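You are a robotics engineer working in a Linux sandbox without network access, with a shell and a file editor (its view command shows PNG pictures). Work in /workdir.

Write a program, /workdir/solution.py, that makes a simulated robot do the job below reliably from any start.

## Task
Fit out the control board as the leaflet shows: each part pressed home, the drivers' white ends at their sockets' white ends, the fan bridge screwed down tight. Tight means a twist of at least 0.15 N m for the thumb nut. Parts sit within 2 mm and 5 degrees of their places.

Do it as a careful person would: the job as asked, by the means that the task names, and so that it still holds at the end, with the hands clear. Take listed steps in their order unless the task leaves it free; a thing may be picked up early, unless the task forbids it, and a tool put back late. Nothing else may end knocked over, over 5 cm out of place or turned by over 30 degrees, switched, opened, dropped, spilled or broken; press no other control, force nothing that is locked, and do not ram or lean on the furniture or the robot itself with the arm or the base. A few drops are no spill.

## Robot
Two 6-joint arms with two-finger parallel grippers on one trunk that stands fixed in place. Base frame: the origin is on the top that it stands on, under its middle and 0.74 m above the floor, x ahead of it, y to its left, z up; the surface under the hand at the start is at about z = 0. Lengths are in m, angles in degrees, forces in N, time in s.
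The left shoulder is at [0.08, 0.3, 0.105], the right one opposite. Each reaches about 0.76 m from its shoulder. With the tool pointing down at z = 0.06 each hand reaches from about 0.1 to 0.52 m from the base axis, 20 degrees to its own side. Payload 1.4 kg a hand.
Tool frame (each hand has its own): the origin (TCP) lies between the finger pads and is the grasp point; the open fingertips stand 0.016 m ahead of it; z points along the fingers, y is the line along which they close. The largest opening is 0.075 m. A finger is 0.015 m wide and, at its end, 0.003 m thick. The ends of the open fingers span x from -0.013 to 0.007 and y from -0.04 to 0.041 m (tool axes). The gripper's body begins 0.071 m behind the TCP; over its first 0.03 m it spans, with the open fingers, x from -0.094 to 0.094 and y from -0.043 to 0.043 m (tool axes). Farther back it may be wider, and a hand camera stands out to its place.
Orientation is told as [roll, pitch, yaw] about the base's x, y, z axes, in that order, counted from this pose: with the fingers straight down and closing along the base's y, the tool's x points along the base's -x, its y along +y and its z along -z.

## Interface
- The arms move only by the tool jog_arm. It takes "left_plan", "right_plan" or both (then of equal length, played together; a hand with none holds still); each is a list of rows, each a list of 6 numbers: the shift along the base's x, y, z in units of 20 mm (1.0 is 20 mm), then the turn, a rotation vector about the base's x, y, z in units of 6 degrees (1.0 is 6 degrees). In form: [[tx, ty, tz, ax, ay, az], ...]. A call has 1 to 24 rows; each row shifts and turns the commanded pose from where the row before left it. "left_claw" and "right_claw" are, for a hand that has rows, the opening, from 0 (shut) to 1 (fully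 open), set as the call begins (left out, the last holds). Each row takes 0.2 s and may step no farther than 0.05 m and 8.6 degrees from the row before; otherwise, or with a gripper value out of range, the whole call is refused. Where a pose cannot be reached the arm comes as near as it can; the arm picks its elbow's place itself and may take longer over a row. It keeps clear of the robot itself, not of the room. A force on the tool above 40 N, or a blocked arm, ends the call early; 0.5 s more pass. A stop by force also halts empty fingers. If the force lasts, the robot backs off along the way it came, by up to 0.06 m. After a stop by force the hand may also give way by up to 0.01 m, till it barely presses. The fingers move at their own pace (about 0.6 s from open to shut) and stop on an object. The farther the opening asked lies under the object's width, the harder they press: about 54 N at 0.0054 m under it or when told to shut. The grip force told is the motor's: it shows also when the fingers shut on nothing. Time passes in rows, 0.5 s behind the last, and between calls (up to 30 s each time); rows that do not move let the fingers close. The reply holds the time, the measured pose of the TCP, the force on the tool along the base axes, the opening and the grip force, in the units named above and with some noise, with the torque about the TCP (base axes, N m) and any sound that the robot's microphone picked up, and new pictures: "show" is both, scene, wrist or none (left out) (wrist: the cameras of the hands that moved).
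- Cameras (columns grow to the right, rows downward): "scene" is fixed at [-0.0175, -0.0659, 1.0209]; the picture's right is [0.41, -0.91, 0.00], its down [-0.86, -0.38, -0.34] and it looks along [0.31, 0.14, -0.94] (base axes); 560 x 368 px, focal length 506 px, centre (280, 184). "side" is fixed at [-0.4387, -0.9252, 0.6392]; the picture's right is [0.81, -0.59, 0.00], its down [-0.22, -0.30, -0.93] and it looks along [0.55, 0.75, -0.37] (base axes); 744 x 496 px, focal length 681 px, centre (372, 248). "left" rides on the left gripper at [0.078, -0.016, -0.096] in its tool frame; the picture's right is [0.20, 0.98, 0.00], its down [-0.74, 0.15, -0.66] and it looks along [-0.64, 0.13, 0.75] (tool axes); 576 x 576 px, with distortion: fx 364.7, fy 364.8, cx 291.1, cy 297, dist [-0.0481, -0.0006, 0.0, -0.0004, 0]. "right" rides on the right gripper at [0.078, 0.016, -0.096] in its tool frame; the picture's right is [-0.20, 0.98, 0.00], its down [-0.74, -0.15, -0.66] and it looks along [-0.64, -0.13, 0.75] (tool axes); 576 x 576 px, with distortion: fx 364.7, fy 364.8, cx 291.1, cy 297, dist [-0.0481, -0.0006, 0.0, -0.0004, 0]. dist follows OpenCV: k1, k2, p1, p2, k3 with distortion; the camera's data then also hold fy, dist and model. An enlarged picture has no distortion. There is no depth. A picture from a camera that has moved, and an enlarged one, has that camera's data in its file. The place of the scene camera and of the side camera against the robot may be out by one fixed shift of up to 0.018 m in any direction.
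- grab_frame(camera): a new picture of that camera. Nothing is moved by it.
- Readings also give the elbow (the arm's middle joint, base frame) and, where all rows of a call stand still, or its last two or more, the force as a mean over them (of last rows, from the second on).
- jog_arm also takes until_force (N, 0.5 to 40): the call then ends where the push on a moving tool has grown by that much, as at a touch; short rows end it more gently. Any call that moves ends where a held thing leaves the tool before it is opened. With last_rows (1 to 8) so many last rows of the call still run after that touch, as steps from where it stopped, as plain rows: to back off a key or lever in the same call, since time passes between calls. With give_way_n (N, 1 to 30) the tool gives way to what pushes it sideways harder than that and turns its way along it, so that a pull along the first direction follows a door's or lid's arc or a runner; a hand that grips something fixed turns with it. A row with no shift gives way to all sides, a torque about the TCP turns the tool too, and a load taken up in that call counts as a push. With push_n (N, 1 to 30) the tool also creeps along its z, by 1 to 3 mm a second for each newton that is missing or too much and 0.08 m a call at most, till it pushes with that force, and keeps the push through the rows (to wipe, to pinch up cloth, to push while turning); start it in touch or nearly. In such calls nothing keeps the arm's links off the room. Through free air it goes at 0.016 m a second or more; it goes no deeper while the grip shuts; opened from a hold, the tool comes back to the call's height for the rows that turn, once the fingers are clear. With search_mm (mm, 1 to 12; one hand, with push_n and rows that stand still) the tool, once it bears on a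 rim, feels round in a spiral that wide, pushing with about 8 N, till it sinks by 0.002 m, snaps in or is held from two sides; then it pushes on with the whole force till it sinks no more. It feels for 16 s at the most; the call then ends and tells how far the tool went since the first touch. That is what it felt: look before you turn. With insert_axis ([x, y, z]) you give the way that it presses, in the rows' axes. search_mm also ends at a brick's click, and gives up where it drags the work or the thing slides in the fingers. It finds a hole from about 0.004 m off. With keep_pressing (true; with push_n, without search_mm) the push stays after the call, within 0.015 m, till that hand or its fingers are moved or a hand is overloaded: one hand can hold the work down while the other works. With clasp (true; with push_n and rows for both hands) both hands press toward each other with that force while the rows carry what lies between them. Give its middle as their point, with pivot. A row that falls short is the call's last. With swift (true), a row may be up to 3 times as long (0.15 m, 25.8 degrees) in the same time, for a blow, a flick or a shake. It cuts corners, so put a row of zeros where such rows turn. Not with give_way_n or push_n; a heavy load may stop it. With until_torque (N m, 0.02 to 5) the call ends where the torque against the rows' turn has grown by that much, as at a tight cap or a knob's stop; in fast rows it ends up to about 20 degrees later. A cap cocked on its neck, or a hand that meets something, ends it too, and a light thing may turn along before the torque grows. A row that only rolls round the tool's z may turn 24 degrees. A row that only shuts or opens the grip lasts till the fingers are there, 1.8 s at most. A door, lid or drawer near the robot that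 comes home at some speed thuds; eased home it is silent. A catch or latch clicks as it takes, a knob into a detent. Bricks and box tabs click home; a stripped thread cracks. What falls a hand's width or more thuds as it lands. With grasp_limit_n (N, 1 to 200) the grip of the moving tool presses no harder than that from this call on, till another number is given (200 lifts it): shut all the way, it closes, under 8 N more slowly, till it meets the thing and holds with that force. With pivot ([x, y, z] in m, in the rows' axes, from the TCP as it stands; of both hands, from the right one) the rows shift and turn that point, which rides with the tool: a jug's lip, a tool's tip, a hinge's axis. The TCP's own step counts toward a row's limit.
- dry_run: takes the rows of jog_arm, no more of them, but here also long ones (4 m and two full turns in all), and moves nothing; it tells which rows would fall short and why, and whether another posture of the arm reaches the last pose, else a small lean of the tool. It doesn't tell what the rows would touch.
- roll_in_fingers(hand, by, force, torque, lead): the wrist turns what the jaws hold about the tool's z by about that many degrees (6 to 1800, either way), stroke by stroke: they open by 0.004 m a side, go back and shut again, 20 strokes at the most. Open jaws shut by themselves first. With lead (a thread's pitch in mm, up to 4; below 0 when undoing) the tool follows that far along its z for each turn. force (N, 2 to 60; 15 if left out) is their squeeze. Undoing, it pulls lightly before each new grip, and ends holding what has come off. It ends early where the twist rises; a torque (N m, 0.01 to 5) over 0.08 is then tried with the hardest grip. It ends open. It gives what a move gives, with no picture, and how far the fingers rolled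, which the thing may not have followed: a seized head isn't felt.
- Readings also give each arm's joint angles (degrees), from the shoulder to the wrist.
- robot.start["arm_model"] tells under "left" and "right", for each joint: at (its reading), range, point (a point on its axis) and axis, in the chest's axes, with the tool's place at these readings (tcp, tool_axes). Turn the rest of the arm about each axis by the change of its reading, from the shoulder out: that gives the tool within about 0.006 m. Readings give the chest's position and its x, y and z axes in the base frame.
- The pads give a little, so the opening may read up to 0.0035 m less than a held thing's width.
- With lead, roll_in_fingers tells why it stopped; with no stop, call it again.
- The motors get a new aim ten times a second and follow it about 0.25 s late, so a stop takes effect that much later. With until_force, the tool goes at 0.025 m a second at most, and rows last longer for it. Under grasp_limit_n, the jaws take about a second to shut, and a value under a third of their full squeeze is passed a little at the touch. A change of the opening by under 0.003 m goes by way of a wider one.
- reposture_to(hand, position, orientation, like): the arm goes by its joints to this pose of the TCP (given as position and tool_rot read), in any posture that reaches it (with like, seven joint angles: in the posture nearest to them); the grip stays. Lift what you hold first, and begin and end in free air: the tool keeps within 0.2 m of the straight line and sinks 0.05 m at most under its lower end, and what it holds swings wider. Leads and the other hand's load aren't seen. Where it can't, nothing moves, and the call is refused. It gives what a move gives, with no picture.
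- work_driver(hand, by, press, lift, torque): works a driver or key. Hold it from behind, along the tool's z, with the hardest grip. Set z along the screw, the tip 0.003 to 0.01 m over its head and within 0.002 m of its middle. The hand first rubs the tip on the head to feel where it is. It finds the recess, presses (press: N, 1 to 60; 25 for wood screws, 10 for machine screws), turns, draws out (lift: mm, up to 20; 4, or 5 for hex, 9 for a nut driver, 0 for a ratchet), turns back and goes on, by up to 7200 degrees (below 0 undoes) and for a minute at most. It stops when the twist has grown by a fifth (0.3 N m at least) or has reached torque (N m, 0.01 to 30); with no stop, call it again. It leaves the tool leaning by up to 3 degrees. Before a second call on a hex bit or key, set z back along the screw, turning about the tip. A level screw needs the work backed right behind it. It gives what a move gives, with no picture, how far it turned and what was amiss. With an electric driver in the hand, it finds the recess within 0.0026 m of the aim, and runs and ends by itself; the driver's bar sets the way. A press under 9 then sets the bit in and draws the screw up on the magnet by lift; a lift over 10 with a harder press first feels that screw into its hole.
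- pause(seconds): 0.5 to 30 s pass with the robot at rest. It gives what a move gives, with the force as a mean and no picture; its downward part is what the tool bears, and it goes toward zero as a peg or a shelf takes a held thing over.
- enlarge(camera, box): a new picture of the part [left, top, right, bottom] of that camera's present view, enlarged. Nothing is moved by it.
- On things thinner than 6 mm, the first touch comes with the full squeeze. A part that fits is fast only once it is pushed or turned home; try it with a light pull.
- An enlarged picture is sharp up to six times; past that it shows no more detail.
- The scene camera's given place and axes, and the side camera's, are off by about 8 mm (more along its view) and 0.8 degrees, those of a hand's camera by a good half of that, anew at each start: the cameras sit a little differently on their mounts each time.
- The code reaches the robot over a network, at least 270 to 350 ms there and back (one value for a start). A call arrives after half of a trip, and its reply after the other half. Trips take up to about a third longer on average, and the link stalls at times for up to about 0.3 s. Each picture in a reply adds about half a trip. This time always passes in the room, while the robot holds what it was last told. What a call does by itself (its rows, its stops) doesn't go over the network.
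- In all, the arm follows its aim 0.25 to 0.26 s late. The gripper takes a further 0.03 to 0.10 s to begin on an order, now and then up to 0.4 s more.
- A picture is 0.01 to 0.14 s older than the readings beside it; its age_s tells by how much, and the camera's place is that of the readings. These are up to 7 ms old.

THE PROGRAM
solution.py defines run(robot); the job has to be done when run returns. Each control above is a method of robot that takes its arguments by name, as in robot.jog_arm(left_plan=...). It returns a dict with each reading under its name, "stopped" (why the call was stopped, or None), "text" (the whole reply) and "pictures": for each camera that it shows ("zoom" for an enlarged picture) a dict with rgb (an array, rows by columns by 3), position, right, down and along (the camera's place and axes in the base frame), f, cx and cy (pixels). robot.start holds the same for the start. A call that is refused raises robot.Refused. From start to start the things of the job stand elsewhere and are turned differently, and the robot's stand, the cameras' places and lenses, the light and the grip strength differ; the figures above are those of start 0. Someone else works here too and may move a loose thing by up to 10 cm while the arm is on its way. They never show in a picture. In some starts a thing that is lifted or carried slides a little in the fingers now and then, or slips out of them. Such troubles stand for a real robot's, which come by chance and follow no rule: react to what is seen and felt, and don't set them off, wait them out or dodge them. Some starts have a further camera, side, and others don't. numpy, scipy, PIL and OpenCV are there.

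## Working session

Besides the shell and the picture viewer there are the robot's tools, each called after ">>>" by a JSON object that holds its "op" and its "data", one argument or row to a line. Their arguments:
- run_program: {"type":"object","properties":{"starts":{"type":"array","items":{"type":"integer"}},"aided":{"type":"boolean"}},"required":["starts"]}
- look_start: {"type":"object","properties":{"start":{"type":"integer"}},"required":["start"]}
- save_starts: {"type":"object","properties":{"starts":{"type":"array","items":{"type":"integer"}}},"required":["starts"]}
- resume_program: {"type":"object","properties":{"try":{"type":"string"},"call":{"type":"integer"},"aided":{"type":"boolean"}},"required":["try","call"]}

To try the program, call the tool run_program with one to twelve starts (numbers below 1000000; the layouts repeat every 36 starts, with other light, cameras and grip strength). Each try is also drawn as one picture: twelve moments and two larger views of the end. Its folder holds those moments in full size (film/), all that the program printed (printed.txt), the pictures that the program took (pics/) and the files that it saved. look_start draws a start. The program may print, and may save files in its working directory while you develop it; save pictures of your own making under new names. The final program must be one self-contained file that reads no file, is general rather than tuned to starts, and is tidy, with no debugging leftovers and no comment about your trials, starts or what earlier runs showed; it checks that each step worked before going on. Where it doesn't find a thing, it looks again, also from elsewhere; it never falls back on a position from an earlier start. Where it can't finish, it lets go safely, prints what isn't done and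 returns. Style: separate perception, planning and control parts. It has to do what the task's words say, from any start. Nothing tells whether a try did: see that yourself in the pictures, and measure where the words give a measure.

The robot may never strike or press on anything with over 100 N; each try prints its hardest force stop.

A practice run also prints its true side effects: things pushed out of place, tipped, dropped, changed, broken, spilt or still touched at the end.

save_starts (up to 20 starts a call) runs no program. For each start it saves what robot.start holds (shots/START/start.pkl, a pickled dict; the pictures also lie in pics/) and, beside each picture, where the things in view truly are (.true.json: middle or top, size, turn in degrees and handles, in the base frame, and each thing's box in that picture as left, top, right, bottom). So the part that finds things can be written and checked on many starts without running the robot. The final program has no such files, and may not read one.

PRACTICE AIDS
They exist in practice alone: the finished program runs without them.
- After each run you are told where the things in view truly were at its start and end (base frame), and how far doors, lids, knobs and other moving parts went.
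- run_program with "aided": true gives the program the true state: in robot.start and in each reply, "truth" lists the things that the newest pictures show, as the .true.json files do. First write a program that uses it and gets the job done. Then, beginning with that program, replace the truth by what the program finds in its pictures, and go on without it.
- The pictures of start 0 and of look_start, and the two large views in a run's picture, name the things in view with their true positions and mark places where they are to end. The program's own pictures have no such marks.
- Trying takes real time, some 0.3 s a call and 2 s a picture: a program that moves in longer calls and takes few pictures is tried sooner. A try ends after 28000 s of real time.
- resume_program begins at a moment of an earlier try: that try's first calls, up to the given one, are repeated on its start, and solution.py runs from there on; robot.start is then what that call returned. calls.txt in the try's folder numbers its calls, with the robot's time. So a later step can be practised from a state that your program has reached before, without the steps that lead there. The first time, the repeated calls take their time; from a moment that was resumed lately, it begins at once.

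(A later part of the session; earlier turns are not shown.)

```bash
cd /workdir; cat src/55_grasps.py src/60_control.py
```

```text
# ======================================================================================
# Planning: grasps, and setting a part down to grasp it anew
# ======================================================================================

SPARE_OPENING, RELEASE_OPENING = 11.0, 5.0
SET_DOWN_COST = 8.0
STROKE_STEP = 6


@dataclass
class Grasps:
    """Tool poses in a part's frame; those of one `family` differ by a shift only."""
    poses: np.ndarray
    widths: np.ndarray
    costs: np.ndarray
    family: np.ndarray


@lru_cache(maxsize=None)
def grasps_of(kind):
    rows, flips = [], (0,) if 180 in kind.turns else (0, 180)
    for family, ((heading, width, length, bottom, top), flip, lean) in enumerate(itertools.product(kind.holds, flips, kind.leans)):
        places = np.array(list(itertools.product(np.arange(-12, 7, 2.0), np.arange(0, 19, min(1.5, (top - bottom) / 6)))))
        closing = rot(EZ * (heading + flip)) @ EX
        approach = rot(closing * lean) @ -EZ
        R = np.column_stack([np.cross(closing, approach), closing, approach])
        grid = np.array(list(itertools.product(np.linspace(-0.47, 0.47, 15) * length, np.linspace(-0.47, 0.47, 15) * (top - bottom))))
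        face = (np.outer(grid[:, 0], np.cross(EZ, closing)) + np.outer(grid[:, 1], EZ)) @ R
        x, z = face[:, 0] + places[:, :1], face[:, 2] + places[:, 1:]
        back, front = (np.interp(-z, -FINGER[:, 0], FINGER[:, k]) for k in (1, 2))
        on_pad = (z < 15.5) & (z > -6) & (x > back + 0.5) & (x < front - 0.5)
        share = on_pad.mean(1) + 1e-6
        askew = np.abs(on_pad @ grid[:, 0]) / (share * len(grid))
        costs = (45 / (share * length * (top - bottom))) ** 2 + (askew / 4) ** 2 + 2.0 * (1 - share) ** 2
        costs += (min(abs(lean), 60) / 60) ** 2 + ((places[:, 1] - 9) / 14) ** 2
        for k in np.flatnonzero(costs < costs.min() + 2.8):
            origin = EZ * (top + bottom) / 2 - R @ (places[k, 0], 0, places[k, 1])
            rows.append((pose(origin, R), width, costs[k], family))
    return Grasps(*(np.array(column) for column in zip(*rows)))


def grasp_costs(reach, grasps, where, boxes, spare, lift, among=True):
    """The cost of each grasp (or of those among them) on a part that has this pose and is to be lifted so high."""
    costs = np.full(len(grasps.poses), np.inf)
    wanted = among & np.isfinite(floor_costs(grasps, where))
    for width in np.unique(grasps.widths[wanted]):
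        rows = np.flatnonzero(wanted & (grasps.widths == width))
        costs[rows] = reach.costs(where @ grasps.poses[rows], reach.hand(width + spare, width), boxes, lift)
    return costs


def floor_costs(grasps, where):
    """The part of each grasp's cost that comes from the table alone, roughly."""
    x, y, z, margin = np.array([(-6.3, 5, 15.5, 0), (6.2, 5, 15, 0), (-94, 28, -52, 3), (-94, 45, -90, 4),
                                (86, 27, -89, 3), (104, 27, -110, 4)]).T
    up = (where @ grasps.poses)[:, 2, :, None]
    gaps = (up[:, 0] * x - np.abs(up[:, 1]) * (y + grasps.widths[:, None] / 2) + up[:, 2] * z + up[:, 3] - margin).min(1)
    return np.where(gaps > 0.2, 2 * np.maximum(1 - gaps / 6, 0) ** 2, np.inf)


def resting_pose(kind, spot, up, heading):
    R = rot(EZ * heading) @ rot_between(up, EZ)
    middle = R @ kind.shape.centre
    return pose((spot[0] - middle[0], spot[1] - middle[1], -(kind.shape.corners @ R[2]).min()), R)


@dataclass
class Move:
    """One arm takes a part from the source and leaves it at the target; `cost` counts later moves too."""
    cost: float
    arm: int
    grasp: np.ndarray
    width: float
    spare: float
    source: np.ndarray
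    target: np.ndarray
    final: bool


class MovePlanner:
    """Finds the next move of a part toward its place; `boxes` holds the obstacles for each arm."""

    def __init__(self, reaches, kind, boxes, spots, spare):
        self.reaches, self.kind, self.boxes, self.spots, self.spare = reaches, kind, boxes, spots, spare
        self.grasps = grasps_of(kind)

    def best_turns(self, where, cost_of):
        """For each arm and grasp, the least cost over the part's like poses, and the pose that has it."""
        poses = like_poses(self.kind, where)
        costs = np.array([[cost_of(reach, boxes, each) for reach, boxes in zip(self.reaches, self.boxes)] for each in poses])
        return costs.min(0), poses[costs.argmin(0)]

    def taking(self, where):
        return self.best_turns(where, lambda reach, boxes, each: grasp_costs(reach, self.grasps, each, boxes, self.spare, 12))

    def seating(self, seat):
        def cost_of(reach, boxes, goal):
            home = grasp_costs(reach, self.grasps, goal, boxes, RELEASE_OPENING, self.kind.pins + 4)
            partly = grasp_costs(reach, self.grasps, shifted(goal, EZ * (self.kind.pins - 4)), boxes, RELEASE_OPENING, 8, np.isinf(home))
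            return np.minimum(home, partly + 4) + np.minimum(reach.sway(goal @ self.grasps.poses), 5)
        return self.best_turns(seat, cost_of)

    def cheapest(self, table, sources, target, final):
        arm, grasp = np.unravel_index(table.argmin(), table.shape)
        return Move(float(table[arm, grasp]) + SET_DOWN_COST * (not final), arm, self.grasps.poses[grasp], self.grasps.widths[grasp],
                    self.spare, sources[arm, grasp], target[arm, grasp] if final else target, final)

    def through(self, values, sources, rests):
        """The cheapest way to each resting pose, given what each arm's grasps have cost so far."""
        moves = []
        for up in rests:
            poses = np.array([resting_pose(self.kind, spot, up, heading) for spot in self.spots for heading in range(0, 360, 20)])
            costs = np.full((len(poses),) + values.shape, np.inf, np.float32)
            for arm, (reach, boxes) in enumerate(zip(self.reaches, self.boxes)):
                total = values[arm] + self.grasps.costs + floor_costs(self.grasps, poses[0])
                order = np.argsort(total)[:np.isfinite(total).sum()]
                chosen = order[np.unique(self.grasps.family[order], return_index=True)[1]]
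                for width in np.unique(self.grasps.widths[chosen]):
                    rows = chosen[self.grasps.widths[chosen] == width]
                    tools = (poses[:, None] @ self.grasps.poses[rows]).reshape(-1, 4, 4)
                    found = reach.costs(tools, reach.hand(width + SPARE_OPENING)[::-3], boxes, 25, comfort=16, table=False)
                    costs[:, arm, rows] = found.reshape(len(poses), -1) + total[rows]
            moves += [self.cheapest(table, sources, where, False) for where, table in zip(poses, costs)]
        return moves

    def aside(self, where, slant=0.0):
        """The best move that sets the part down elsewhere, or None; set down on a slant, it tips the rest of the way."""
        rests = [unit(up + slant * where[2, :3]) for up in self.kind.rests] + [-EZ] * int(where[2, 2] < -0.9)
        moves = self.through(*self.taking(where), rests) if self.spots else []
        return min((move for move in moves if move.cost < np.inf), key=lambda move: move.cost - 12 * move.target[2, 2], default=None)

    def toward(self, where, seat):
        """The first move of the cheapest plan of up to three moves, or None."""
        taking, sources = self.taking(where)
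        seating, goals = self.seating(seat)
        best = self.cheapest(taking + self.grasps.costs + seating, sources, goals, True)
        if best.cost > 1.5 * SET_DOWN_COST and self.spots:
            firsts, lasts = self.through(taking, sources, self.kind.rests), self.through(seating, goals, self.kind.rests)
            onward = [last.cost - SET_DOWN_COST for last in lasts]
            best = min([best] + [replace(first, cost=first.cost + rest) for first, rest in zip(firsts, onward)], key=lambda move: move.cost)
            for first in sorted(firsts, key=lambda move: move.cost)[:30:3]:
                if best.cost > max(first.cost + 1.5 * SET_DOWN_COST, 3.5 * SET_DOWN_COST):
                    seconds = self.through(*self.taking(first.target), self.kind.rests[:1])
                    rest = min(second.cost + rest for second, rest in zip(seconds, onward))
                    best = min(best, replace(first, cost=first.cost + rest), key=lambda move: move.cost)
        return best if best.cost < np.inf else None


def plan_stroke(reach, seat, boxes):
    """The longest clockwise run of tool poses round a nut that stands on its stud, and its worth."""
    runs = []
    for lean in range(-18, 19, 6):
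        grasp = pose(EZ * 16, rot(EY * lean) @ DOWN) @ pose(EZ * -7)
        ring = np.array([seat @ pose(rotation=rot(-EZ * turn)) @ grasp for turn in range(0, 720, STROKE_STEP)])
        blocked = reach.costs(ring, reach.hand(NUT.holds[0][1] + SPARE_OPENING), boxes, NUT.pins) > 1.2
        runs += [(len(run) * STROKE_STEP - 4 * abs(lean), run[1:]) for run in np.split(ring, np.flatnonzero(blocked))]
    return max(runs, key=lambda run: run[0])


def free_spots(boxes, terrain, near, radius, count=4):
    """Places on the table with most room round them, some way apart, where a part of this radius can lie."""
    grid = np.array(list(itertools.product(range(130, 460, 15), range(-330, 331, 15), [2.0])))
    room = np.minimum(box_gaps(grid[:, None], np.zeros(1), boxes, radius + 90).min(1), terrain.gaps(grid))
    worth = np.where(room > radius + 16, room - 0.1 * np.linalg.norm(grid - near, axis=1), -np.inf)
    spots = []
    while len(spots) < count and worth.max() > -np.inf:
        spots.append(grid[worth.argmax()])
        worth[np.linalg.norm(grid - spots[-1], axis=1) < 85] = -np.inf
    return spots


# ======================================================================================
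# Control: the arms
# ======================================================================================

class Setback(Exception):
    """A step did not go as planned and has to be tried afresh."""


class Arm:
    """One arm: its readings, its command, and moves that allow for the friction in its joints."""
    ROW = np.array([20.0, 20.0, 20.0, 6.0, 6.0, 6.0])
    PLAY = np.array([0.15, 0.05, 0.05, 0.05, 0.05, 0.05])
    FRICTION = np.array([0.42, 0.74, 0.62, 0.42, 0.5, 0.42])
    STEP_ERROR = np.array([0.15, 0.2, 0.18, 0.1, 0.1, 0.1])
    STIFFNESS = np.array([80.0, 80.0, 80.0, 40.0, 10.0, 10.0])  # N m per radian

    def __init__(self, robot, side, terrain):
        self.robot, self.side = robot, side
        start = robot.start
        self.lens = start["pictures"][side]
        self.kinematics = Kinematics(start["arm_model"][side], np.array(start["chest position"]))
        self.model = ArmModel(self.kinematics, inv(self.told_tool(start)) @ camera_pose(self.lens))
        self.reach = Reach(self.model, terrain)
        self.q, self.play, self.trim = self.kinematics.joints(self.told_tool(start)), np.zeros(6), np.eye(4)
        self.aim, self.in_step = self.q, False
        self.lead = {-1: -self.FRICTION, 1: self.FRICTION.copy()}
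        self.load, self.held, self.gripped = None, np.eye(4), 0.0  # the part in the fingers, its pose there, their gap
        self.take(start)

    # Readings

    def told_tool(self, reply):
        turn = Rotation.from_euler("xyz", reply[self.side + "_tool_rot"], degrees=True).as_matrix()
        return pose(np.array(reply[self.side + "_position"]) * 1000, turn @ DOWN)

    def note(self, told_tool):
        q = self.kinematics.joints(told_tool)
        self.play, self.q = np.clip(self.play + (q - self.q) / self.PLAY, -1, 1), q

    def take(self, reply):
        self.note(self.told_tool(reply))
        self.gap, self.torque = reply[self.side + "_finger_gap"] * 1000, reply[self.side + "_torque"]
        return reply

    @property
    def tool(self):
        return self.trim @ self.model.tool(self.q, self.play)

    @property
    def carried(self):
        return self.tool @ self.held

    def joints_for(self, tool):
        """Joints for a tool pose, leaned as little as it takes to reach it."""
        axis = unit(np.cross(EZ, tool[:3, 3] - self.kinematics.base))
        for lean in sorted(np.arange(-20, 20.5, 1.0), key=abs):
            q = self.model.joints(inv(self.trim) @ pose(tool[:3, 3], rot(axis * lean) @ tool[:3, :3]), self.play)
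            margins = np.minimum(q - self.kinematics.range[:, 0], self.kinematics.range[:, 1] - q)
            if np.all(margins > (-3, 0.8, 6, 0.8, -3, -3)):
                return q
        raise Setback(f"the {self.side} arm can't reach there")

    def view(self, point=None, radius=0.0):
        """A picture of the whole field of the hand's camera, or enlarged round a point."""
        box = np.array([0, 0, 576, 576])
        if point is not None:
            local = apply(inv(self.tool @ self.model.mount), point)
            half = np.clip(self.lens["f"] * radius / local[2], 48, 288)
            slopes = local[:2] / local[2]
            middle = self.lens["f"] * slopes * (1 - 0.048 * slopes @ slopes) + (self.lens["cx"], self.lens["cy"])
            box = np.tile(np.round(np.clip(middle, half, 576 - half) - half), 2) + np.repeat([0, np.floor(2 * half)], 2)
        picture = self.robot.enlarge(camera=self.side, box=[int(v) for v in np.clip(box, 0, 576)])["pictures"]["zoom"]
        self.note(camera_pose(picture) @ inv(self.model.told_mount))
        return View(picture, self.tool @ self.model.mount)

    def blockers(self):
        """What of the hand stands in its camera's way."""
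        return [(gripper_shape(round(self.gap)), self.tool)] + ([(self.load.kind.shape, self.carried)] if self.load else [])

    # Commands

    def call(self, control, **arguments):
        try:
            return self.take(getattr(self.robot, control)(**arguments))
        except self.robot.Refused as refusal:
            raise Setback(f"the {self.side} arm refused: {refusal}") from None

    def jog(self, path, opening=None):
        """Commands the joints along a path, a row or more for each point of it."""
        path = [self.aim, *np.clip(path, self.kinematics.range[:, 0] + 0.3, self.kinematics.range[:, 1] - 0.3)]
        path = np.concatenate([resample(np.array(pair), self.kinematics, 1.12)[1:] for pair in zip(path[:-1], path[1:])])
        claw = {} if opening is None else {self.side + "_claw": float(np.clip(opening / FULL_OPENING, 0, 1))}
        for first in range(0, len(path), 24):
            tools = [self.kinematics.forward(q) for q in [self.aim, *path[first:first + 24]]]
            rows = [(difference(b, a) / self.ROW).round(7).tolist() for a, b in zip(tools[:-1], tools[1:])]
            reply = self.call("jog_arm", **{self.side + "_plan": rows}, **claw)
            self.aim = path[first:first + 24][-1]
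            if reply["stopped"] or "out of reach" in reply["text"]:
                self.aim, self.in_step = self.q, False
                raise Setback(f"the {self.side} arm stopped early: {reply['stopped'] or 'out of reach'}")
        return reply

    def restart(self):
        """Goes by the joints to where it stands; after that the command is exactly known again."""
        q = np.clip(self.q, self.kinematics.range[:, 0] + 2, self.kinematics.range[:, 1] - 2)
        tool = self.kinematics.forward(q)
        angles = Rotation.from_matrix(tool[:3, :3] @ DOWN).as_euler("xyz", degrees=True)
        self.in_step = True
        self.call("reposture_to", hand=self.side, position=(tool[:3, 3] / 1000).tolist(), orientation=angles.tolist(),
                  like=np.insert(q, 2, 0.0).tolist())
        self.aim = q

    def slack(self):
        """The command's lead on the joints at which they have no urge either way."""
        return (self.lead[1] + self.lead[-1]) / 2

    def bearing(self, force, point):
        """The command's lead on the joints with which a point of the tool bears down with so many newtons."""
        lever = np.degrees(self.kinematics.jacobian(self.q, point)[2]) / 1000
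        return -np.degrees(force * lever / self.STIFFNESS)

    def follow(self, way, pace=1.0, opening=None, dwell=2, force=0.0):
        """Moves along joint waypoints, leading each joint by its friction and bearing down with a force."""
        path = resample(np.array(way), self.kinematics, pace, ease=np.abs(way[-1] - way[0]).max() > 3)
        path += self.bearing(force, self.tool[:3, 3])
        ways, leads = np.zeros(6), []
        for move in np.diff(path, axis=0):
            ways = np.where(np.abs(move) > 0.02, np.sign(move), ways)
            leads.append(np.select([ways > 0, ways < 0], [self.lead[1], self.lead[-1]], self.slack()))
        commands = path[1:] + leads
        self.jog([*commands, *[commands[-1]] * dwell, path[-1] + self.slack()], opening)

    def glide(self, tool, pace=0.3):
        """Moves the tool along a straight line."""
        start = self.tool
        step = difference(tool, start)
        count = int(np.linalg.norm(step[:3]) / 10) + 1
        self.follow([self.q] + [self.joints_for(nudged(start, step * (k + 1) / count)) for k in range(count)], pace)

    def rise(self, shift, pace=0.3):
        """Shifts the tool as nearly as the arm can."""
        self.follow([self.q] + [self.reach.lifted(self.q, shift * share) for share in (0.25, 0.5, 0.75, 1)], pace, dwell=1)

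    def nudge(self, step):
        """Turns the joints by small amounts, and learns from how far they went."""
        before = self.q
        self.follow([before, before + step])
        for joint in np.flatnonzero(np.abs(step) > 0.02):
            way = int(np.sign(step[joint]))
            lead = self.lead[way][joint] + np.clip(0.4 * (before[joint] + step[joint] - self.q[joint]), -0.1, 0.1)
            self.lead[way][joint] = way * np.clip(way * lead, 0.45 * self.FRICTION[joint], 1.5 * self.FRICTION[joint])

    def settle(self, tool, tolerance, point=(0, 0, 0), rounds=5):
        """Brings a point of the tool to its goal with as few and as light joints as will do; tells if it is there."""
        tolerance = np.asarray(tolerance, float)
        for remaining in range(rounds, -1, -1):
            now = self.tool @ pose(point)
            error = difference(tool @ pose(point), now) / tolerance
            if np.abs(error).max() <= 1 or not remaining:
                return np.abs(error).max() <= 1
            J = self.kinematics.jacobian(self.q + self.model.errors[:6], now[:3, 3]) / tolerance[:, None]
            options = []
            for used in itertools.product((0.0, 1.0), repeat=6):
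                A = J * used
                step = np.linalg.solve(A.T @ A + 0.01 * np.eye(6), A.T @ error)
                options.append((np.sum((error - A @ step) ** 2) + np.sum((A * self.STEP_ERROR) ** 2) + 1e6 * (not any(used)), step))
            self.nudge(min(options, key=lambda option: option[0])[1])

    def raised(self, tool, height):
        """The pose from which the shoulder alone brings the tool down by this height to the one given."""
        q = self.joints_for(tool)
        q[1] += height / self.kinematics.jacobian(q, tool[:3, 3])[2, 1]
        return self.trim @ self.model.tool(q, self.play)

    def lower(self, level):
        """Lowers the tool to a level, or till it rests lightly on something, by the shoulder alone."""
        rate = self.kinematics.jacobian(self.q, self.tool[:3, 3])[2, 1]
        command, way = self.q + self.slack(), -np.sign(rate)
        command[1] = self.q[1] + way * 0.7 * self.FRICTION[1]
        for attempt in range(4):
            above, before = self.tool[2, 3] - level, self.q[1]
            if above < 0.5:
                break
            command[1] -= 0.9 * min(above, 2.5 if attempt else np.inf) / rate
            self.jog([*np.linspace(self.aim, command, int(above / 2.5) + 2)[1:], command])
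            if way * (command[1] - self.q[1]) > self.FRICTION[1] + 0.6 and abs(self.q[1] - before) < 0.15 + (not attempt) * 9:
                break

    def push(self, force, point):
        """Bears down on a point with so many newtons; tells whether a part was heard to snap home."""
        command = self.q + self.slack() + self.bearing(force, point)
        return "snap" in self.jog([(self.aim + command) / 2, command, command, command])["text"]

    def relax(self):
        """Lets go of any push."""
        self.jog(np.linspace(self.aim, self.q + self.slack(), 4)[1:])

    def grip(self, opening):
        self.jog([self.q + self.slack()] * 3, opening)


class Trunk:
    """Both arms; it takes them through free air."""

    def __init__(self, robot, bench):
        self.bench = bench
        self.arms = [Arm(robot, side, bench.terrain) for side in ("left", "right")]
        self.body = [box_between(pose(), (-55, -55, 0), (55, 55, 95)), box_between(pose((0, 0, 60), rot(EY * -19)), (-25, -25, 0), (20, 25, 600)),
                     box_between(pose(), (-150, -260, 0), (0, 260, 150))]
        for arm in self.arms:
            foot = pose((*arm.kinematics.base[:2], 0))
            self.body += [box_between(foot, (-45, -45, 0), (55, 45, 140)), box_between(foot, (-40, -103, 0), (40, 103, 6))]

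    def other(self, arm):
        return self.arms[arm is self.arms[0]]

    def nearest(self, point):
        """The arms, first the one that suits a point best."""
        return sorted(self.arms, key=lambda arm: 70 * self.is_parked(arm) - 2 * arm.reach.side * point[1])

    def parking(self, arm):
        return arm.kinematics.joints(pose((270, 420 * arm.reach.side, 170), rot(EZ * 25 * arm.reach.side) @ DOWN))

    def is_parked(self, arm):
        return np.abs(arm.q - self.parking(arm)).max() < 5

    def boxes(self, arm, without=(), parked=True):
        """Everything besides the terrain that this arm has to keep clear of."""
        other = self.other(arm)
        return self.bench.boxes([*without, arm.load]) + self.body + other.reach.bulk(self.parking(other) if parked else other.q)

    def park(self, arm):
        if not self.is_parked(arm):
            self.move(arm, self.parking(arm))

    def travel(self, arm, goal, opening=None):
        """Takes an arm to these joints, after the other has got out of the way."""
        self.park(self.other(arm))
        self.move(arm, goal, opening)

    def move(self, arm, goal, opening=None):
        hand = arm.reach.hand(max(arm.gap, opening or 0), load=arm.load and (arm.load.kind.shape, arm.held))
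        try:
            if not arm.in_step:
                arm.restart()
            way = arm.reach.route(arm.q, goal, hand, self.boxes(arm, parked=False))
            if way is None:
                raise Setback(f"no clear way for the {arm.side} arm")
            arm.trim = np.eye(4)
            arm.follow(way, 0.8 if arm.load else 1.0, opening, dwell=1)
        except Setback:
            arm.reach.shunned.append(goal)
            raise
```

```bash
cd /workdir; cat src/70_eyes.py
```

```text
# ======================================================================================
# Looking: taking the hands' cameras to where they see what is needed
# ======================================================================================

class Eyes:
    """Keeps the knowledge of the arms and of the bench up to date."""

    def __init__(self, trunk):
        self.trunk, self.bench = trunk, trunk.bench
        self.calibration = Calibration([arm.model for arm in trunk.arms])

    # The arms and the board

    def calibrate(self):
        for arm in self.trunk.arms:
            view = arm.view()
            view.camera = arm.model.mount
            fit = fit_gripper(view, round(arm.gap))
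            if fit.support > 0.3:
                self.calibration.add_mount(arm.model, fit)
        for arm in self.trunk.arms:
            seen, tried = 0, []
            while seen < 9 and len(tried) < 18:
                with suppress(Setback):
                    seen += self.sight_board(arm, seen, tried)
            if seen < 5:
                raise Setback("the board was not found")

    def sight_board(self, arm, seen, tried):
        """Looks at the board from where that teaches most; tells whether it was seen."""
        calibration, model = self.calibration, arm.model
        tried.append(arm.q + 360)
        ahead = pose((350, 70 * (0, 0, 1, -1)[len(tried) % 4], BOARD_HEIGHT))
        expected = ahead if calibration.board is None else calibration.board
        distances = (340,) if seen == 0 else (260, 340) if seen < 3 else (190, 260, 340)
        tools, sights = arm.reach.viewpoints(expected[:3, 3], distances, self.trunk.boxes(arm), 40 if seen < 3 else 20)
        options = [(q, sight) for q, sight in zip(model.rough_joints(tools), sights) if np.abs(q - tried).max(1).min() > 15]

        def worth(option):
            q, sight = option
            far = np.abs(q - arm.q).max()
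            if seen == 0:
                return -200 * sight[2] - 0.2 * far
            return np.linalg.slogdet(calibration.doubt(model, q))[1] - (far / (25 * seen + 10)) ** 2

        if not options:
            return False
        tried[-1] = max(options[::len(options) // 250 + 1], key=worth)[0]
        self.trunk.travel(arm, tried[-1])
        doubt = 99 if calibration.board is None else 2.5 * np.sqrt(np.trace(calibration.doubt(model, arm.q)[:3, :3]))
        view = arm.view(expected[:3, 3], 115 + 1.5 * doubt)
        guesses = [expected] * (calibration.board is not None) + board_by_colour(view, expected[:3, 3])
        fit = find_board(view, guesses, doubt, arm.blockers())
        if fit:
            calibration.add_board(model, arm.q, arm.play, view.camera, fit)
            self.bench.fixtures[BOARD] = calibration.board
        return fit is not None

    # The whole bench

    def survey(self, near=None, kinds=(*SMALL_KINDS, BRIDGE)):
        """Looks over the bench, round a point first if one is given, till no part of these kinds is missing."""
        visited = []
        for sweep in range(3):
            interest = np.float32(WORK_AREA)
            if near is not None:
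                interest *= 0.03 + np.exp(-0.5 * np.sum((CELLS - near[:2]) ** 2, axis=2) / 80 ** 2)
            charts = []
            for _ in range(14):
                with suppress(Setback):
                    arm = self.look_from_afar(interest, visited)
                    charts.append(Chart(arm.view(), self.robot_blockers(arm)))
                    interest[grown(charts[-1].shown, -14)] = 0
                    self.find_large_things(charts)
                    self.find_small_parts(arm, charts[-1], thorough=near is not None or sweep > 0)
                    self.bench.terrain.take(charts, self.bench.outlines())
                unseen = np.sum((interest > 0) & ~self.bench.terrain.paper) / WORK_AREA.sum()
                if not any(map(self.bench.missing, kinds)) and (near is not None or sweep or unseen < 0.1):
                    return
                if unseen < 0.015:
                    break

    def robot_blockers(self, arm):
        boxes = [box for each in self.trunk.arms for box in each.reach.limb_boxes(each.q, 32)[:1]] + self.trunk.body[:2]
        return arm.blockers() + box_blockers(boxes)

    def look_from_afar(self, interest, visited):
        """Takes a camera to where it sees most of what is of interest, not from where it has been."""
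        busy = [arm for arm in self.trunk.arms if not self.trunk.is_parked(arm)][-1:] or self.trunk.arms[:1]
        dense = cv2.GaussianBlur(interest[::5, ::5], (0, 0), 6, borderType=cv2.BORDER_CONSTANT)
        dense *= np.where(CELLS[::5, ::5, 1] * busy[0].reach.side > -30, 1.0, 0.2) * (interest[::5, ::5] > 0)
        target = np.r_[CELLS[::5, ::5][np.unravel_index(dense.argmax(), dense.shape)], 0]
        wanted = interest[::10, ::10] > 0
        points, weights = at_level(0)[::10, ::10][wanted], interest[::10, ::10][wanted]
        interest[grown(hull_of(target[None]), 20)] = 0
        arm = self.trunk.nearest(target)[0]
        tools, _ = arm.reach.viewpoints(np.minimum(target, (470, 999, 0)), (220, 250, 285, 320), self.trunk.boxes(arm), 14)
        if not len(tools):
            raise Setback("no place to look from")
        tools = tools[::len(tools) // 300 + 1]
        lens = {**arm.lens, "f": 0.93 * arm.lens["f"]}
        view = View(lens, arm.model.mount)
        clear, worth = clear_pixels(view, [(gripper_shape(FULL_OPENING), np.eye(4))]), []
        clear = cv2.erode(np.uint8(clear), np.ones((5, 5)), borderValue=0) > 0
        joints = arm.model.rough_joints(tools)
        for tool, q in zip(tools, joints):
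            view.camera = tool @ arm.model.mount
            again = sum(np.linalg.norm(view.camera[:3, 3] - eye) < 60 for eye in visited)
            worth.append((weights @ in_sight(view, clear, points) + 1e-3) / (1 + again) / (1 + np.abs(q - arm.q).max() / 400))
        visited.append((tools[np.argmax(worth)] @ arm.model.mount)[:3, 3])
        self.trunk.travel(arm, joints[np.argmax(worth)], FULL_OPENING)
        return arm

    def find_large_things(self, charts):
        for shape, material in ((PAD, "pink"), (STAND, "metal")):
            if shape not in self.bench.fixtures and (fit := find_flat(charts, shape, material)):
                self.bench.fixtures[shape] = pose((*fit.pose[:2, 3], 0), rot(EZ * heading_of(fit.pose)))
        if self.bench.missing(BRIDGE) and (fit := find_flat(charts, BRIDGE.shape, BRIDGE.colour)):
            self.bench.add(Part(BRIDGE, fit.pose, np.linalg.inv(fit.information)))

    def find_small_parts(self, arm, chart, thorough):
        """Takes an enlarged picture of each spot in a chart that may be a missing part."""
        bench, tried = self.bench, []
        for kind in SMALL_KINDS:
            alike = [BOARD] if kind is PLUG and not thorough else [s for s in BOARD.solids if s.material in ("green", "brass")]
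            while bench.missing(kind):
                known = [part.corners for part in bench.parts] + [apply(bench.board, each.corners) for each in alike]
                seeds = [seed for seed in chart.seeds(kind, known) if all(np.linalg.norm(seed - other) > 7 for other in tried)]
                if not seeds:
                    break
                tried.append(seeds[0])
                spot = chart.view.on_level(chart.view.pixels(seeds[0]), seeds[0][2] + bench.level_under(seeds[0]) / 2)
                view = arm.view(spot, 36)
                middle = sample(view.rgb, view.pixels(spot + np.mgrid[-9:10, -9:10, :1].T[0]))
                kinds = [k for k in SMALL_KINDS if k is kind or kind.colour and k.colour and likeness(middle, k.colour).mean() > 0.08]
                sightings = identify([(view, arm.blockers() + bench.blockers(spot))], kinds, spot)
                sightings = [each for each in sightings if all(np.linalg.norm(each.part.middle - p.middle) > 9 for p in bench.parts)]
                if sightings and sightings[0].support > 0.55 and sightings[0].evidence > 38:
                    bench.ground(sightings[0].part)
                    bench.add(sightings[0].part)

    # One part

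    def close_views(self, part):
        """Enlarged views (view, blockers) of a part from near by, each from another side."""
        centre, size = part.middle, part.kind.shape.reach
        for arm in self.trunk.nearest(centre):
            boxes = self.trunk.boxes(arm, [part]) + [box_between(pose(centre * (1, 1, 0)), (-size, -size, 0), (size, size, centre[2] + 20))]
            tools, sights = arm.reach.viewpoints(centre, (170, 200, 235, 280) if size < 40 else (220, 260, 300), boxes, 12)
            joints = arm.model.rough_joints(tools)
            cost = (np.degrees(np.arccos(-sights[:, 2])) / 12 - 2.7) ** 2 + np.linalg.norm(tools[:, :3, 3] - centre, axis=1) / 70
            for _ in range(min(len(tools), 4)):
                k = np.argmin(cost + np.abs(joints - arm.q).max(1) / 40)
                cost = cost + 12 * np.maximum(sights @ sights[k] - 0.55, 0)
                with suppress(Setback):
                    self.trunk.travel(arm, joints[k], FULL_OPENING)
                    yield arm.view(centre, size + 16), arm.blockers() + self.bench.blockers(centre, [part])

    def inspect(self, part):
        """Makes sure of a loose part's pose; if it is gone, it is forgotten and looked for."""
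        views, best = [], None
        for sight in itertools.islice(self.close_views(part), 4):
            views.append(sight)
            if len(part.kind.rests) > 1:
                sightings = identify(views, [part.kind], part.middle, guess=part)
            else:
                start = track(sight[0], part.kind, part.pose, belief(5, 5), sight[1], 14).pose
                sightings = [fit_in_views(views[::-1], part.kind, start)]
            best = sightings[0] if sightings[0].support > 0.5 else None
            if best is None:
                views = []
                if sightings[0].support < 0.25:
                    break
                continue
            shift, turn = np.linalg.norm(offset_from(part.kind, best.part.pose, part.pose).reshape(2, 3), axis=1)
            if lead_of(sightings) > 30 and (len(views) > 1 or shift < 8 and turn < 10):
                break
        if best is None:
            self.lose(part, part.middle)
            raise Setback(f"the {part.kind.name} is not where it was")
        part.pose, part.covariance = best.part.pose, best.part.covariance
        self.bench.ground(part)
        self.bench.terrain.take([], [part.corners])

    def lose(self, part, near):
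        self.bench.parts.remove(part)
        self.bench.last_seen[part.kind] = near

    def refit(self, arm, part):
        """Brings a part's pose up to date from where the arm stands; tells whether it was seen."""
        view = arm.view(part.middle, part.kind.shape.reach + 12)
        prior = np.linalg.inv(loosened(part.covariance, 1.2, 0.7))
        fit = track(view, part.kind, part.pose, prior, arm.blockers() + self.bench.blockers(part.middle, [part]))
        if fit.support > 0.5:
            part.pose, part.covariance = fit.pose, np.linalg.inv(fit.information)
        return fit.support > 0.5

    def measure_load(self, arm, view=None):
        """Finds how the load sits in the fingers; tells whether it was seen."""
        kind, fresh = arm.load.kind, view is None
        view = copy(arm.view(apply(arm.carried, kind.shape.centre), kind.shape.reach + 8) if fresh else view)
        view.camera, hand = arm.model.mount, [(gripper_shape(round(arm.gap)), np.eye(4))]
        loose = belief((1.5, 2, 1.2), (1.5, 4, 3))
        fit = track(view, kind, arm.held, loose, hand, 6)
        if not fresh and np.all(np.abs(difference(fit.pose, arm.held)) < (0.8, 0.5, 0.8, 1.5, 2.5, 1.5)):
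            fit = fit_shape(view, kind.shape, fit.pose, belief((0.5, 0.2, 0.5), (0.5, 1.5, 0.5)), 1.0, hand, expected=arm.held)
        if fit.support > 0.4:
            arm.held = fit.pose
        return fit.support > 0.4

    def register(self, arm, point, radius):
        """Trims the arm's pose by a view of the board, or the bridge on it, and measures any load; gives the view."""
        view = arm.view(point, radius)
        if arm.load and not self.measure_load(arm, view):
            raise Setback(f"the {arm.load.kind.name} can't be made out in the fingers")
        bridges = [(BRIDGE.shape, part.pose) for part in self.bench.parts if part.home and part.kind is BRIDGE]
        for shape, where in [(BOARD, self.bench.board), *bridges]:
            blockers = arm.blockers() + self.bench.blockers(point, [arm.load, shape])
            fit = fit_shape(view, shape, where, belief(1.5, 0.3), 3.0, blockers)
            if fit.support < 0.6:
                fit = max(fit, fit_shape(view, shape, where, belief(3, 0.5), 7.0, blockers), key=lambda each: each.evidence)
            if fit.support > 0.45 and fit.points > 40:
                arm.trim = where @ inv(fit.pose) @ arm.trim
                view.camera = arm.tool @ arm.model.mount
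                return view
        raise Setback("the board can't be made out")

    def check_seat(self, arm, part, seat):
        """Sees how a part sits in its place: its offset (shift, turn), or None if it isn't there."""
        kind = part.kind
        view = self.register(arm, seat[:3, 3], kind.shape.reach + 25)
        blockers = arm.blockers() + self.bench.blockers(seat[:3, 3], [part])
        fit = find_in_seat(view, kind, seat, blockers)
        if fit.support < 0.5:
            return None
        part.pose, part.covariance = fit.pose, np.linalg.inv(fit.information)
        return offset_from(kind, fit.pose, seat)
```

```bash
cd /workdir; cat src/74_hands.py src/80_job.py
```

```text
# ======================================================================================
# Handling: taking parts, setting them down and putting them home
# ======================================================================================

PUSHES = (10, 16, 22, 27, 31)
FINGERTIPS = np.array([-0.8, 0, 16])
NUT_TWIST = 0.23  # N m as read; friction in the wrist takes a little of it


def clear_height(tool, part):
    """How far a tool at a part has to rise for its fingertips to be well over it."""
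    return part.corners[:, 2].max() - apply(tool, [(-6, 0, 16), (6, 0, 16)])[:, 2].min() + 16


class Hands:
    """The steps of the work; each one checks its outcome and raises a Setback if that is amiss."""

    def __init__(self, eyes):
        self.eyes, self.trunk, self.bench = eyes, eyes.trunk, eyes.bench

    def costs(self, arm, tools, opening, without=(), lift=0.0):
        return arm.reach.costs(tools, arm.reach.hand(opening), self.trunk.boxes(arm, without), lift)

    # Taking and setting down

    def reach_round(self, part, move):
        """Brings the open fingers round a part."""
        arm, opening, part.pose = self.trunk.arms[move.arm], move.width + move.spare, move.source
        goal = part.pose @ move.grasp
        way_up = unit(EZ - goal[:3, 1] * goal[2, 1])
        height = clear_height(goal, part)
        self.trunk.travel(arm, arm.joints_for(shifted(goal, way_up * height)), opening)
        if not self.eyes.refit(arm, part):
            raise Setback(f"the {part.kind.name} is no longer where it was")
        seen = part.pose
        self.bench.ground(part)
        arm.trim = part.pose @ inv(seen) @ arm.trim
        planned, goal = goal, part.pose @ move.grasp
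        if np.any(np.array(pose_gap(goal, planned)) > 4) and np.isinf(self.costs(arm, shifted(goal, 2 * EZ)[None], opening, [part])):
            raise Setback(f"the {part.kind.name} has shifted")
        fine = min(move.spare / 12, 0.8)
        over = shifted(goal, way_up * (height - 11))
        arm.glide(over)
        arm.settle(over, (2.5 * fine, 2.5 * fine, 3, 1.5, 1.5, 2), rounds=2)
        ready = arm.raised(goal, 3.0)
        arm.glide(ready, 0.15)
        arm.settle(ready, (fine, fine, 1.8, 1.2, 1.2, 1.5), rounds=3)
        tips_low = apply(goal, [(-6.3, 0, 15.5), (6.2, 0, 15)])[:, 2].min() < part.corners[:, 2].min() + 1.8
        arm.lower(goal[2, 3] - 1.2 * tips_low)
        return arm

    def pick(self, part, move):
        arm = self.reach_round(part, move)
        for _ in range(2):
            with suppress(Setback):
                arm.grip(0.0)
                break
        if not move.width - 4.5 < arm.gap < move.width + 2:
            arm.grip(move.width + move.spare)
            raise Setback(f"the {part.kind.name} was not gripped")
        arm.load, arm.held, arm.gripped = part, inv(arm.tool) @ part.pose, arm.gap
        arm.rise(EZ * 32)
        if not self.eyes.measure_load(arm):
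            raise Setback(f"the {part.kind.name} can't be made out in the fingers")
        return arm

    def let_go(self, arm, spare):
        """Opens the fingers and draws them up and away."""
        part, part.pose = arm.load, arm.carried
        part.covariance = np.linalg.inv(belief(2, 3))
        arm.load = None
        arm.grip(arm.gap + 1 + spare)
        arm.rise(EZ * clear_height(arm.tool, part))

    def set_down(self, arm, target=None):
        """Sets the load down at the target, or else wherever it can rest."""
        part = arm.load
        spots = free_spots(self.trunk.boxes(arm), self.bench.terrain, arm.tool[:3, 3], part.kind.shape.reach)
        targets = [resting_pose(part.kind, spot, up, heading) for up in part.kind.rests for spot in spots for heading in range(0, 360, 20)]
        targets = np.array([part.pose] + targets + ([] if target is None else [target]))
        costs = self.costs(arm, pose(2.5 * EZ) @ targets @ inv(arm.held), arm.gap + RELEASE_OPENING)
        costs[0] = min(costs[0] + 12, 99)
        if target is not None:
            costs[:-1] += 10 + 10 * np.linalg.norm(targets[:-1, 2, :3] - target[2, :3], axis=1)
        target = targets[costs.argmin()]
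        self.trunk.travel(arm, arm.joints_for(shifted(target @ inv(arm.held), EZ * 26)))
        self.eyes.measure_load(arm)
        goal = target @ inv(arm.held)
        ready = arm.raised(goal, 5.0)
        arm.glide(ready, 0.2)
        arm.settle(ready, (3, 3, 2.5, 0.8, 0.8, 3), rounds=3)
        arm.lower(goal[2, 3] - 1.5)
        self.let_go(arm, 8)
        self.bench.ground(part)

    # Putting home

    def line_up(self, arm, seat):
        """Brings the load's pins, or its holes, just over their place."""
        kind = arm.load.kind
        entry = shifted(seat, EZ * kind.pins)
        shift, tilt, turn = kind.leeway
        for attempt in range(7):
            self.eyes.register(arm, entry[:3, 3], kind.shape.reach + 22)
            goal = arm.raised(entry @ inv(arm.held), 3.5)
            tip = apply(arm.held, EZ * kind.shape.lo[:, 2].min())
            tolerance = np.array([shift, shift, 1.5, tilt, tilt, turn]) * (1.4 + 0.3 * max(attempt - 2, 0))
            if arm.settle(goal, tolerance, tip, rounds=0):
                return
            if pose_gap(arm.tool, goal)[0] > 4:
                arm.glide(shifted(goal, EZ * 1.5), 0.15)
            arm.settle(goal, tolerance / 1.4, tip)
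        raise Setback(f"the {kind.name} could not be lined up")

    def insert(self, arm, seat):
        """Puts the load into its place as far as the hand can follow; tells whether it snapped home."""
        part, kind = arm.load, arm.load.kind
        seats, heights = like_poses(kind, seat), np.arange(0, kind.pins - 1.4, 0.75)
        costs = np.array([self.costs(arm, pose(EZ * (height + 1)) @ seats @ inv(arm.held), arm.gap + 2) + height for height in heights])
        entries = pose(EZ * kind.pins) @ seats @ inv(arm.held)
        costs += arm.reach.joint_costs(entries) + arm.reach.sway(entries) + np.nan_to_num(np.abs(arm.model.rough_joints(entries)[:, 5])) / 60
        if np.isinf(costs.min()):
            raise Setback(f"the {kind.name} sits badly in the fingers")
        seat = seats[costs.min(0).argmin()]
        floor = heights[np.isfinite(costs[:, costs.min(0).argmin()])][0]
        self.trunk.travel(arm, arm.joints_for(shifted(seat @ inv(arm.held), EZ * (kind.pins + 16))))
        for _ in range(4):
            self.line_up(arm, seat)
            snapped = (self.slip_on if kind in (BRIDGE, NUT) else self.push_in)(arm, seat, floor)
            if snapped is not None:
                arm.relax()
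                return snapped
            arm.rise(EZ * 9, 0.15)
        raise Setback(f"the {kind.name} would not go in")

    def push_in(self, arm, seat, floor):
        """Pushes the load in, no lower than the floor; None if it missed, else whether it snapped home."""
        kind = arm.load.kind
        arm.lower(arm.tool[2, 3] - (arm.carried[2, 3] - seat[2, 3]) + max(kind.pins - 3, floor))
        for force in PUSHES if angle_between(arm.tool[:3, 2], -EZ) < 30 else PUSHES[:2]:
            if floor and arm.carried[2, 3] - seat[2, 3] < floor + 0.3:
                break
            if arm.push(force, arm.carried[:3, 3]):
                return True
            if force == PUSHES[0] and arm.carried[2, 3] - seat[2, 3] > kind.pins - 2.5:
                self.eyes.register(arm, seat[:3, 3], kind.shape.reach + 22)
                if arm.carried[2, 3] - seat[2, 3] > kind.pins - 0.9:
                    return None
        return False

    def slip_on(self, arm, seat, floor):
        """Lowers the load over its studs; None if it missed."""
        kind = arm.load.kind
        arm.lower(arm.tool[2, 3] - (arm.carried[2, 3] - seat[2, 3]) + kind.pins - 4.5)
        self.eyes.register(arm, seat[:3, 3], kind.shape.reach + 22)
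        ends = apply(arm.carried, [(x, 0, 0) for x in (POST_X if kind is BRIDGE else [0])])
        if ends[:, 2].max() - seat[2, 3] > kind.pins - 0.9:
            return None
        if kind is BRIDGE:
            arm.glide(seat @ inv(arm.held), 0.1)
            arm.push(4, arm.carried[:3, 3])
        return False

    def hover(self, part, seat):
        """Brings the fingertips, a little apart, over a part that stands in its place; gives the arm and the tool's pose on the part."""
        shape = part.kind.shape
        top, opening = apply(seat, EZ * shape.hi[:, 2].max()), 2 * shape.hi[:, 0].max() - 8.5
        turns = np.array(list(itertools.product((-90, 90), range(-16, 17, 4))))
        tools = np.array([pose(top, seat[:3, :3] @ rot(EZ * heading) @ rot(EY * lean) @ DOWN) @ pose(-FINGERTIPS) for heading, lean in turns])
        costs = np.array([self.costs(arm, tools, opening, [part], part.kind.pins + 4) + np.abs(turns[:, 1]) / 2 + self.trunk.is_parked(arm)
                          for arm in self.trunk.arms])
        side, k = np.unravel_index(costs.argmin(), costs.shape)
        if np.isinf(costs[side, k]):
            raise Setback(f"the {part.kind.name} can't be reached from above")
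        arm = self.trunk.arms[side]
        self.trunk.travel(arm, arm.joints_for(shifted(tools[k], EZ * (part.kind.pins + 22))), opening)
        return arm, tools[k]

    def press(self, arm, part, tool):
        """Presses a part home with the fingertips."""
        goal = shifted(tool, apply(part.pose, EZ * part.kind.shape.hi[:, 2].max()) - apply(tool, FINGERTIPS))
        ready = arm.raised(goal, 4.0)
        arm.glide(ready, 0.2)
        arm.settle(ready, (0.8, 0.8, 2, 1.5, 1.5, 4), FINGERTIPS, rounds=3)
        arm.lower(goal[2, 3] - 1.5)
        snapped = any(arm.push(force, apply(arm.tool, FINGERTIPS)) for force in PUSHES)
        arm.relax()
        arm.rise(EZ * 26)
        return snapped

    def screw_down(self, nut, seat):
        """Turns a nut that stands on its stud, stroke by stroke, till it is down and tight."""
        plans = [plan_stroke(arm.reach, seat, self.trunk.boxes(arm, [nut])) for arm in self.trunk.arms]
        arm, (_, run) = max(zip(self.trunk.arms, plans), key=lambda option: option[1][0] - 30 * self.trunk.is_parked(option[0]))
        if len(run) * STROKE_STEP < 60:
            raise Setback("there is no room to turn the thumb nut")
        opening, tight, heights = NUT.holds[0][1] + SPARE_OPENING, False, []
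        patience = int(2 * 360 / (len(run) * STROKE_STEP)) + 3
        self.trunk.travel(arm, arm.joints_for(shifted(run[0], EZ * 36)), opening)
        while len(heights) <= patience or min(heights[-patience:]) < min(heights[:-patience]) - 0.2:
            offset = self.eyes.check_seat(arm, nut, seat)
            if offset is None or np.hypot(*offset[:2]) > 3:
                raise Setback("the thumb nut is not on its stud")
            if tight and offset[2] < 1.8:
                return arm.rise(EZ * 30)
            heights.append(offset[2])
            tools = pose((*offset[:2], max(offset[2], 0))) @ run
            if arm.tool[2, 3] > tools[0, 2, 3] + 4:
                arm.glide(tools[0], 0.2)
            arm.settle(tools[0], (0.6, 0.6, 1.5, 1.5, 1.5, 5), EZ * 7, rounds=3)
            tight = self.stroke(arm, tools, opening, 5 if offset[2] < 2.8 else len(run))
        raise Setback("the thumb nut did not get tight")

    def stroke(self, arm, tools, opening, at_a_time):
        """Grips a nut, turns it through these tool poses or till it is tight, lets go and turns back; tells if it is tight."""
        way, twists = np.array([arm.joints_for(tool) for tool in tools]), [0.0, 0.0]
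        try:
            arm.grip(0.0)
            turning = way + (arm.q - way[0]) * (1, 1, 1, 1, 1, 0)
            for first in range(1, len(way), at_a_time):
                arm.follow([arm.q, *turning[first:first + at_a_time]], force=6)
                twists.append(arm.torque[2])
                if min(twists[-2:]) > NUT_TWIST:
                    break
        finally:
            arm.grip(opening)
        arm.follow([arm.q, *way[:first + at_a_time - 1][::-1]])
        return min(twists[-2:]) > NUT_TWIST

    # After a setback

    def back_off(self, arm):
        if arm.load and abs(arm.gap - arm.gripped) > 3.5:
            self.eyes.lose(arm.load, arm.carried[:3, 3])
            arm.load = None
        for _ in range(2):
            with suppress(Setback):
                arm.relax()
                if arm.tool[2, 3] < 85:
                    arm.rise(EZ * 35, 0.2)
                break

    def recover(self):
        """Gets both hands empty and into free air."""
        for arm in self.trunk.arms:
            if not self.trunk.is_parked(arm) or arm.load:
                arm.reach.shunned.append(arm.q)
                self.back_off(arm)
            for _ in range(4):
                if arm.load:
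                    try:
                        self.set_down(arm)
                    except Setback:
                        self.back_off(arm)


# ======================================================================================
# The job
# ======================================================================================

def stands_in(part, seat):
    """Whether a part has entered its place."""
    offset = offset_from(part.kind, part.pose, seat)
    return np.hypot(*offset[:2]) < 3.5 and offset[2] < part.kind.pins + 0.5 and np.linalg.norm(offset[3:5]) < 25


def is_seated(offset):
    return offset is not None and np.hypot(*offset[:2]) < 1.9 and abs(offset[2]) < 1.4 and np.linalg.norm(offset[3:5]) < 4


class Job:
    def __init__(self, robot):
        self.bench = Bench()
        self.trunk = Trunk(robot, self.bench)
        self.eyes = Eyes(self.trunk)
        self.hands = Hands(self.eyes)
        self.undone = [name for step in STEPS for name, _, _ in step]

    def carry_out(self):
        """Does the leaflet's steps in their order, up to one that can't be done."""
        self.eyes.calibrate()
        self.eyes.survey()
        for step in STEPS:
            for name, kind, place in 2 * step:
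                if name in self.undone and self.fit(name, kind, self.bench.board @ pose(place)):
                    self.undone.remove(name)
            if any(name in self.undone for name, _, _ in step):
                return

    def fit(self, name, kind, seat):
        """Brings a part of this kind home, move by move; tells whether that worked."""
        part = None
        for arm in self.trunk.arms:
            arm.reach.shunned.clear()
        for _ in range(12):
            try:
                while self.bench.last_seen:
                    lost, near = self.bench.last_seen.popitem()
                    self.eyes.survey(near, [lost])
                if not self.bench.loose(kind):
                    self.eyes.survey(seat[:3, 3], [kind])
                if not self.bench.loose(kind):
                    print(f"{name}: no {kind.name} was found")
                    return False
                if part not in self.bench.loose(kind):
                    part = min(self.bench.loose(kind), key=lambda each: not stands_in(each, seat) and (
                        300 * each.setbacks + np.linalg.norm(each.middle - seat[:3, 3])))
                if self.advance(part, seat):
                    part.home = True
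                    return True
            except Setback as setback:
                print(f"{name}: {setback}; trying again")
                self.hands.recover()
                if part is not None:
                    part.setbacks, part = part.setbacks + 1, None
        return False

    def advance(self, part, seat):
        """Makes the next move of a part; tells whether it is home now."""
        self.eyes.inspect(part)
        if stands_in(part, seat) and part.kind is not BRIDGE and (part.kind is NUT or part.setbacks % 3 < 2):
            return self.finish(part, seat)
        others = [other for other in self.bench.loose() if other is not part]
        target = bounding_boxes(part.kind.shape, seat)
        hindering = [other for other in others if box_gaps(other.corners[None], np.zeros(len(other.corners)), target, 9).min() < 4]
        move = None if hindering else self.plan(part, lambda planner: planner.toward(part.pose, seat))
        if move is None and not hindering and part.pose[2, 2] < 0.9:
            move = self.plan(part, lambda planner: planner.aside(part.pose, 0.45))
        if move is None:
            self.make_room(hindering or others, part, seat)
            return False
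        arm = self.hands.pick(part, move)
        if not move.final:
            self.hands.set_down(arm, move.target)
            return False
        snapped = self.hands.insert(arm, seat)
        self.hands.let_go(arm, RELEASE_OPENING)
        offset = self.eyes.check_seat(arm, part, seat)
        if is_seated(offset) and (snapped or part.kind is BRIDGE):
            return True
        if offset is None or part.kind is BRIDGE or not stands_in(part, seat):
            raise Setback(f"the {part.kind.name} does not sit in its place")
        return self.finish(part, seat)

    def plan(self, part, wanted):
        """The move that a planner gives for a part, with the fingers opened less if there is no other way."""
        boxes = [self.trunk.boxes(arm, [part]) for arm in self.trunk.arms]
        spots = free_spots(boxes[0], self.bench.terrain, part.middle, part.kind.shape.reach)
        for spare in (SPARE_OPENING, RELEASE_OPENING):
            move = wanted(MovePlanner([arm.reach for arm in self.trunk.arms], part.kind, boxes, spots, spare))
            if move is not None:
                return move
        return None

    def make_room(self, others, part, seat):
        """Sets aside the loose part that lies nearest to a part or to its place."""
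        def distance(other):
            return min(np.linalg.norm(other.middle - point) for point in (part.middle, seat[:3, 3])) - other.kind.shape.reach

        for other in sorted(others, key=distance):
            if distance(other) < 45 + part.kind.shape.reach:
                self.eyes.inspect(other)
                move = self.plan(other, lambda planner: planner.aside(other.pose))
                if move is not None:
                    return self.hands.set_down(self.hands.pick(other, move), move.target)
        raise Setback(f"there is no way to take the {part.kind.name}")

    def finish(self, part, seat):
        """Gets a part home that already stands in its place."""
        if part.kind is NUT:
            self.hands.screw_down(part, seat)
            return True
        arm, tool = self.hands.hover(part, seat)
        offset = self.eyes.check_seat(arm, part, seat)
        for _ in range(2):
            if offset is None or not stands_in(part, seat):
                break
            self.hands.press(arm, part, tool)
            offset = self.eyes.check_seat(arm, part, seat)
            if is_seated(offset):
                return True
        raise Setback(f"the {part.kind.name} did not go home")


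def run(robot):
    job = Job(robot)
    try:
        job.carry_out()
    except Setback as setback:
        print(f"Stopped: {setback}")
    finally:
        job.hands.recover()
        for arm in job.trunk.arms:
            with suppress(Setback):
                job.trunk.park(arm)
        print("Not done: " + ", ".join(job.undone) if job.undone else "The board is fitted out.")
```

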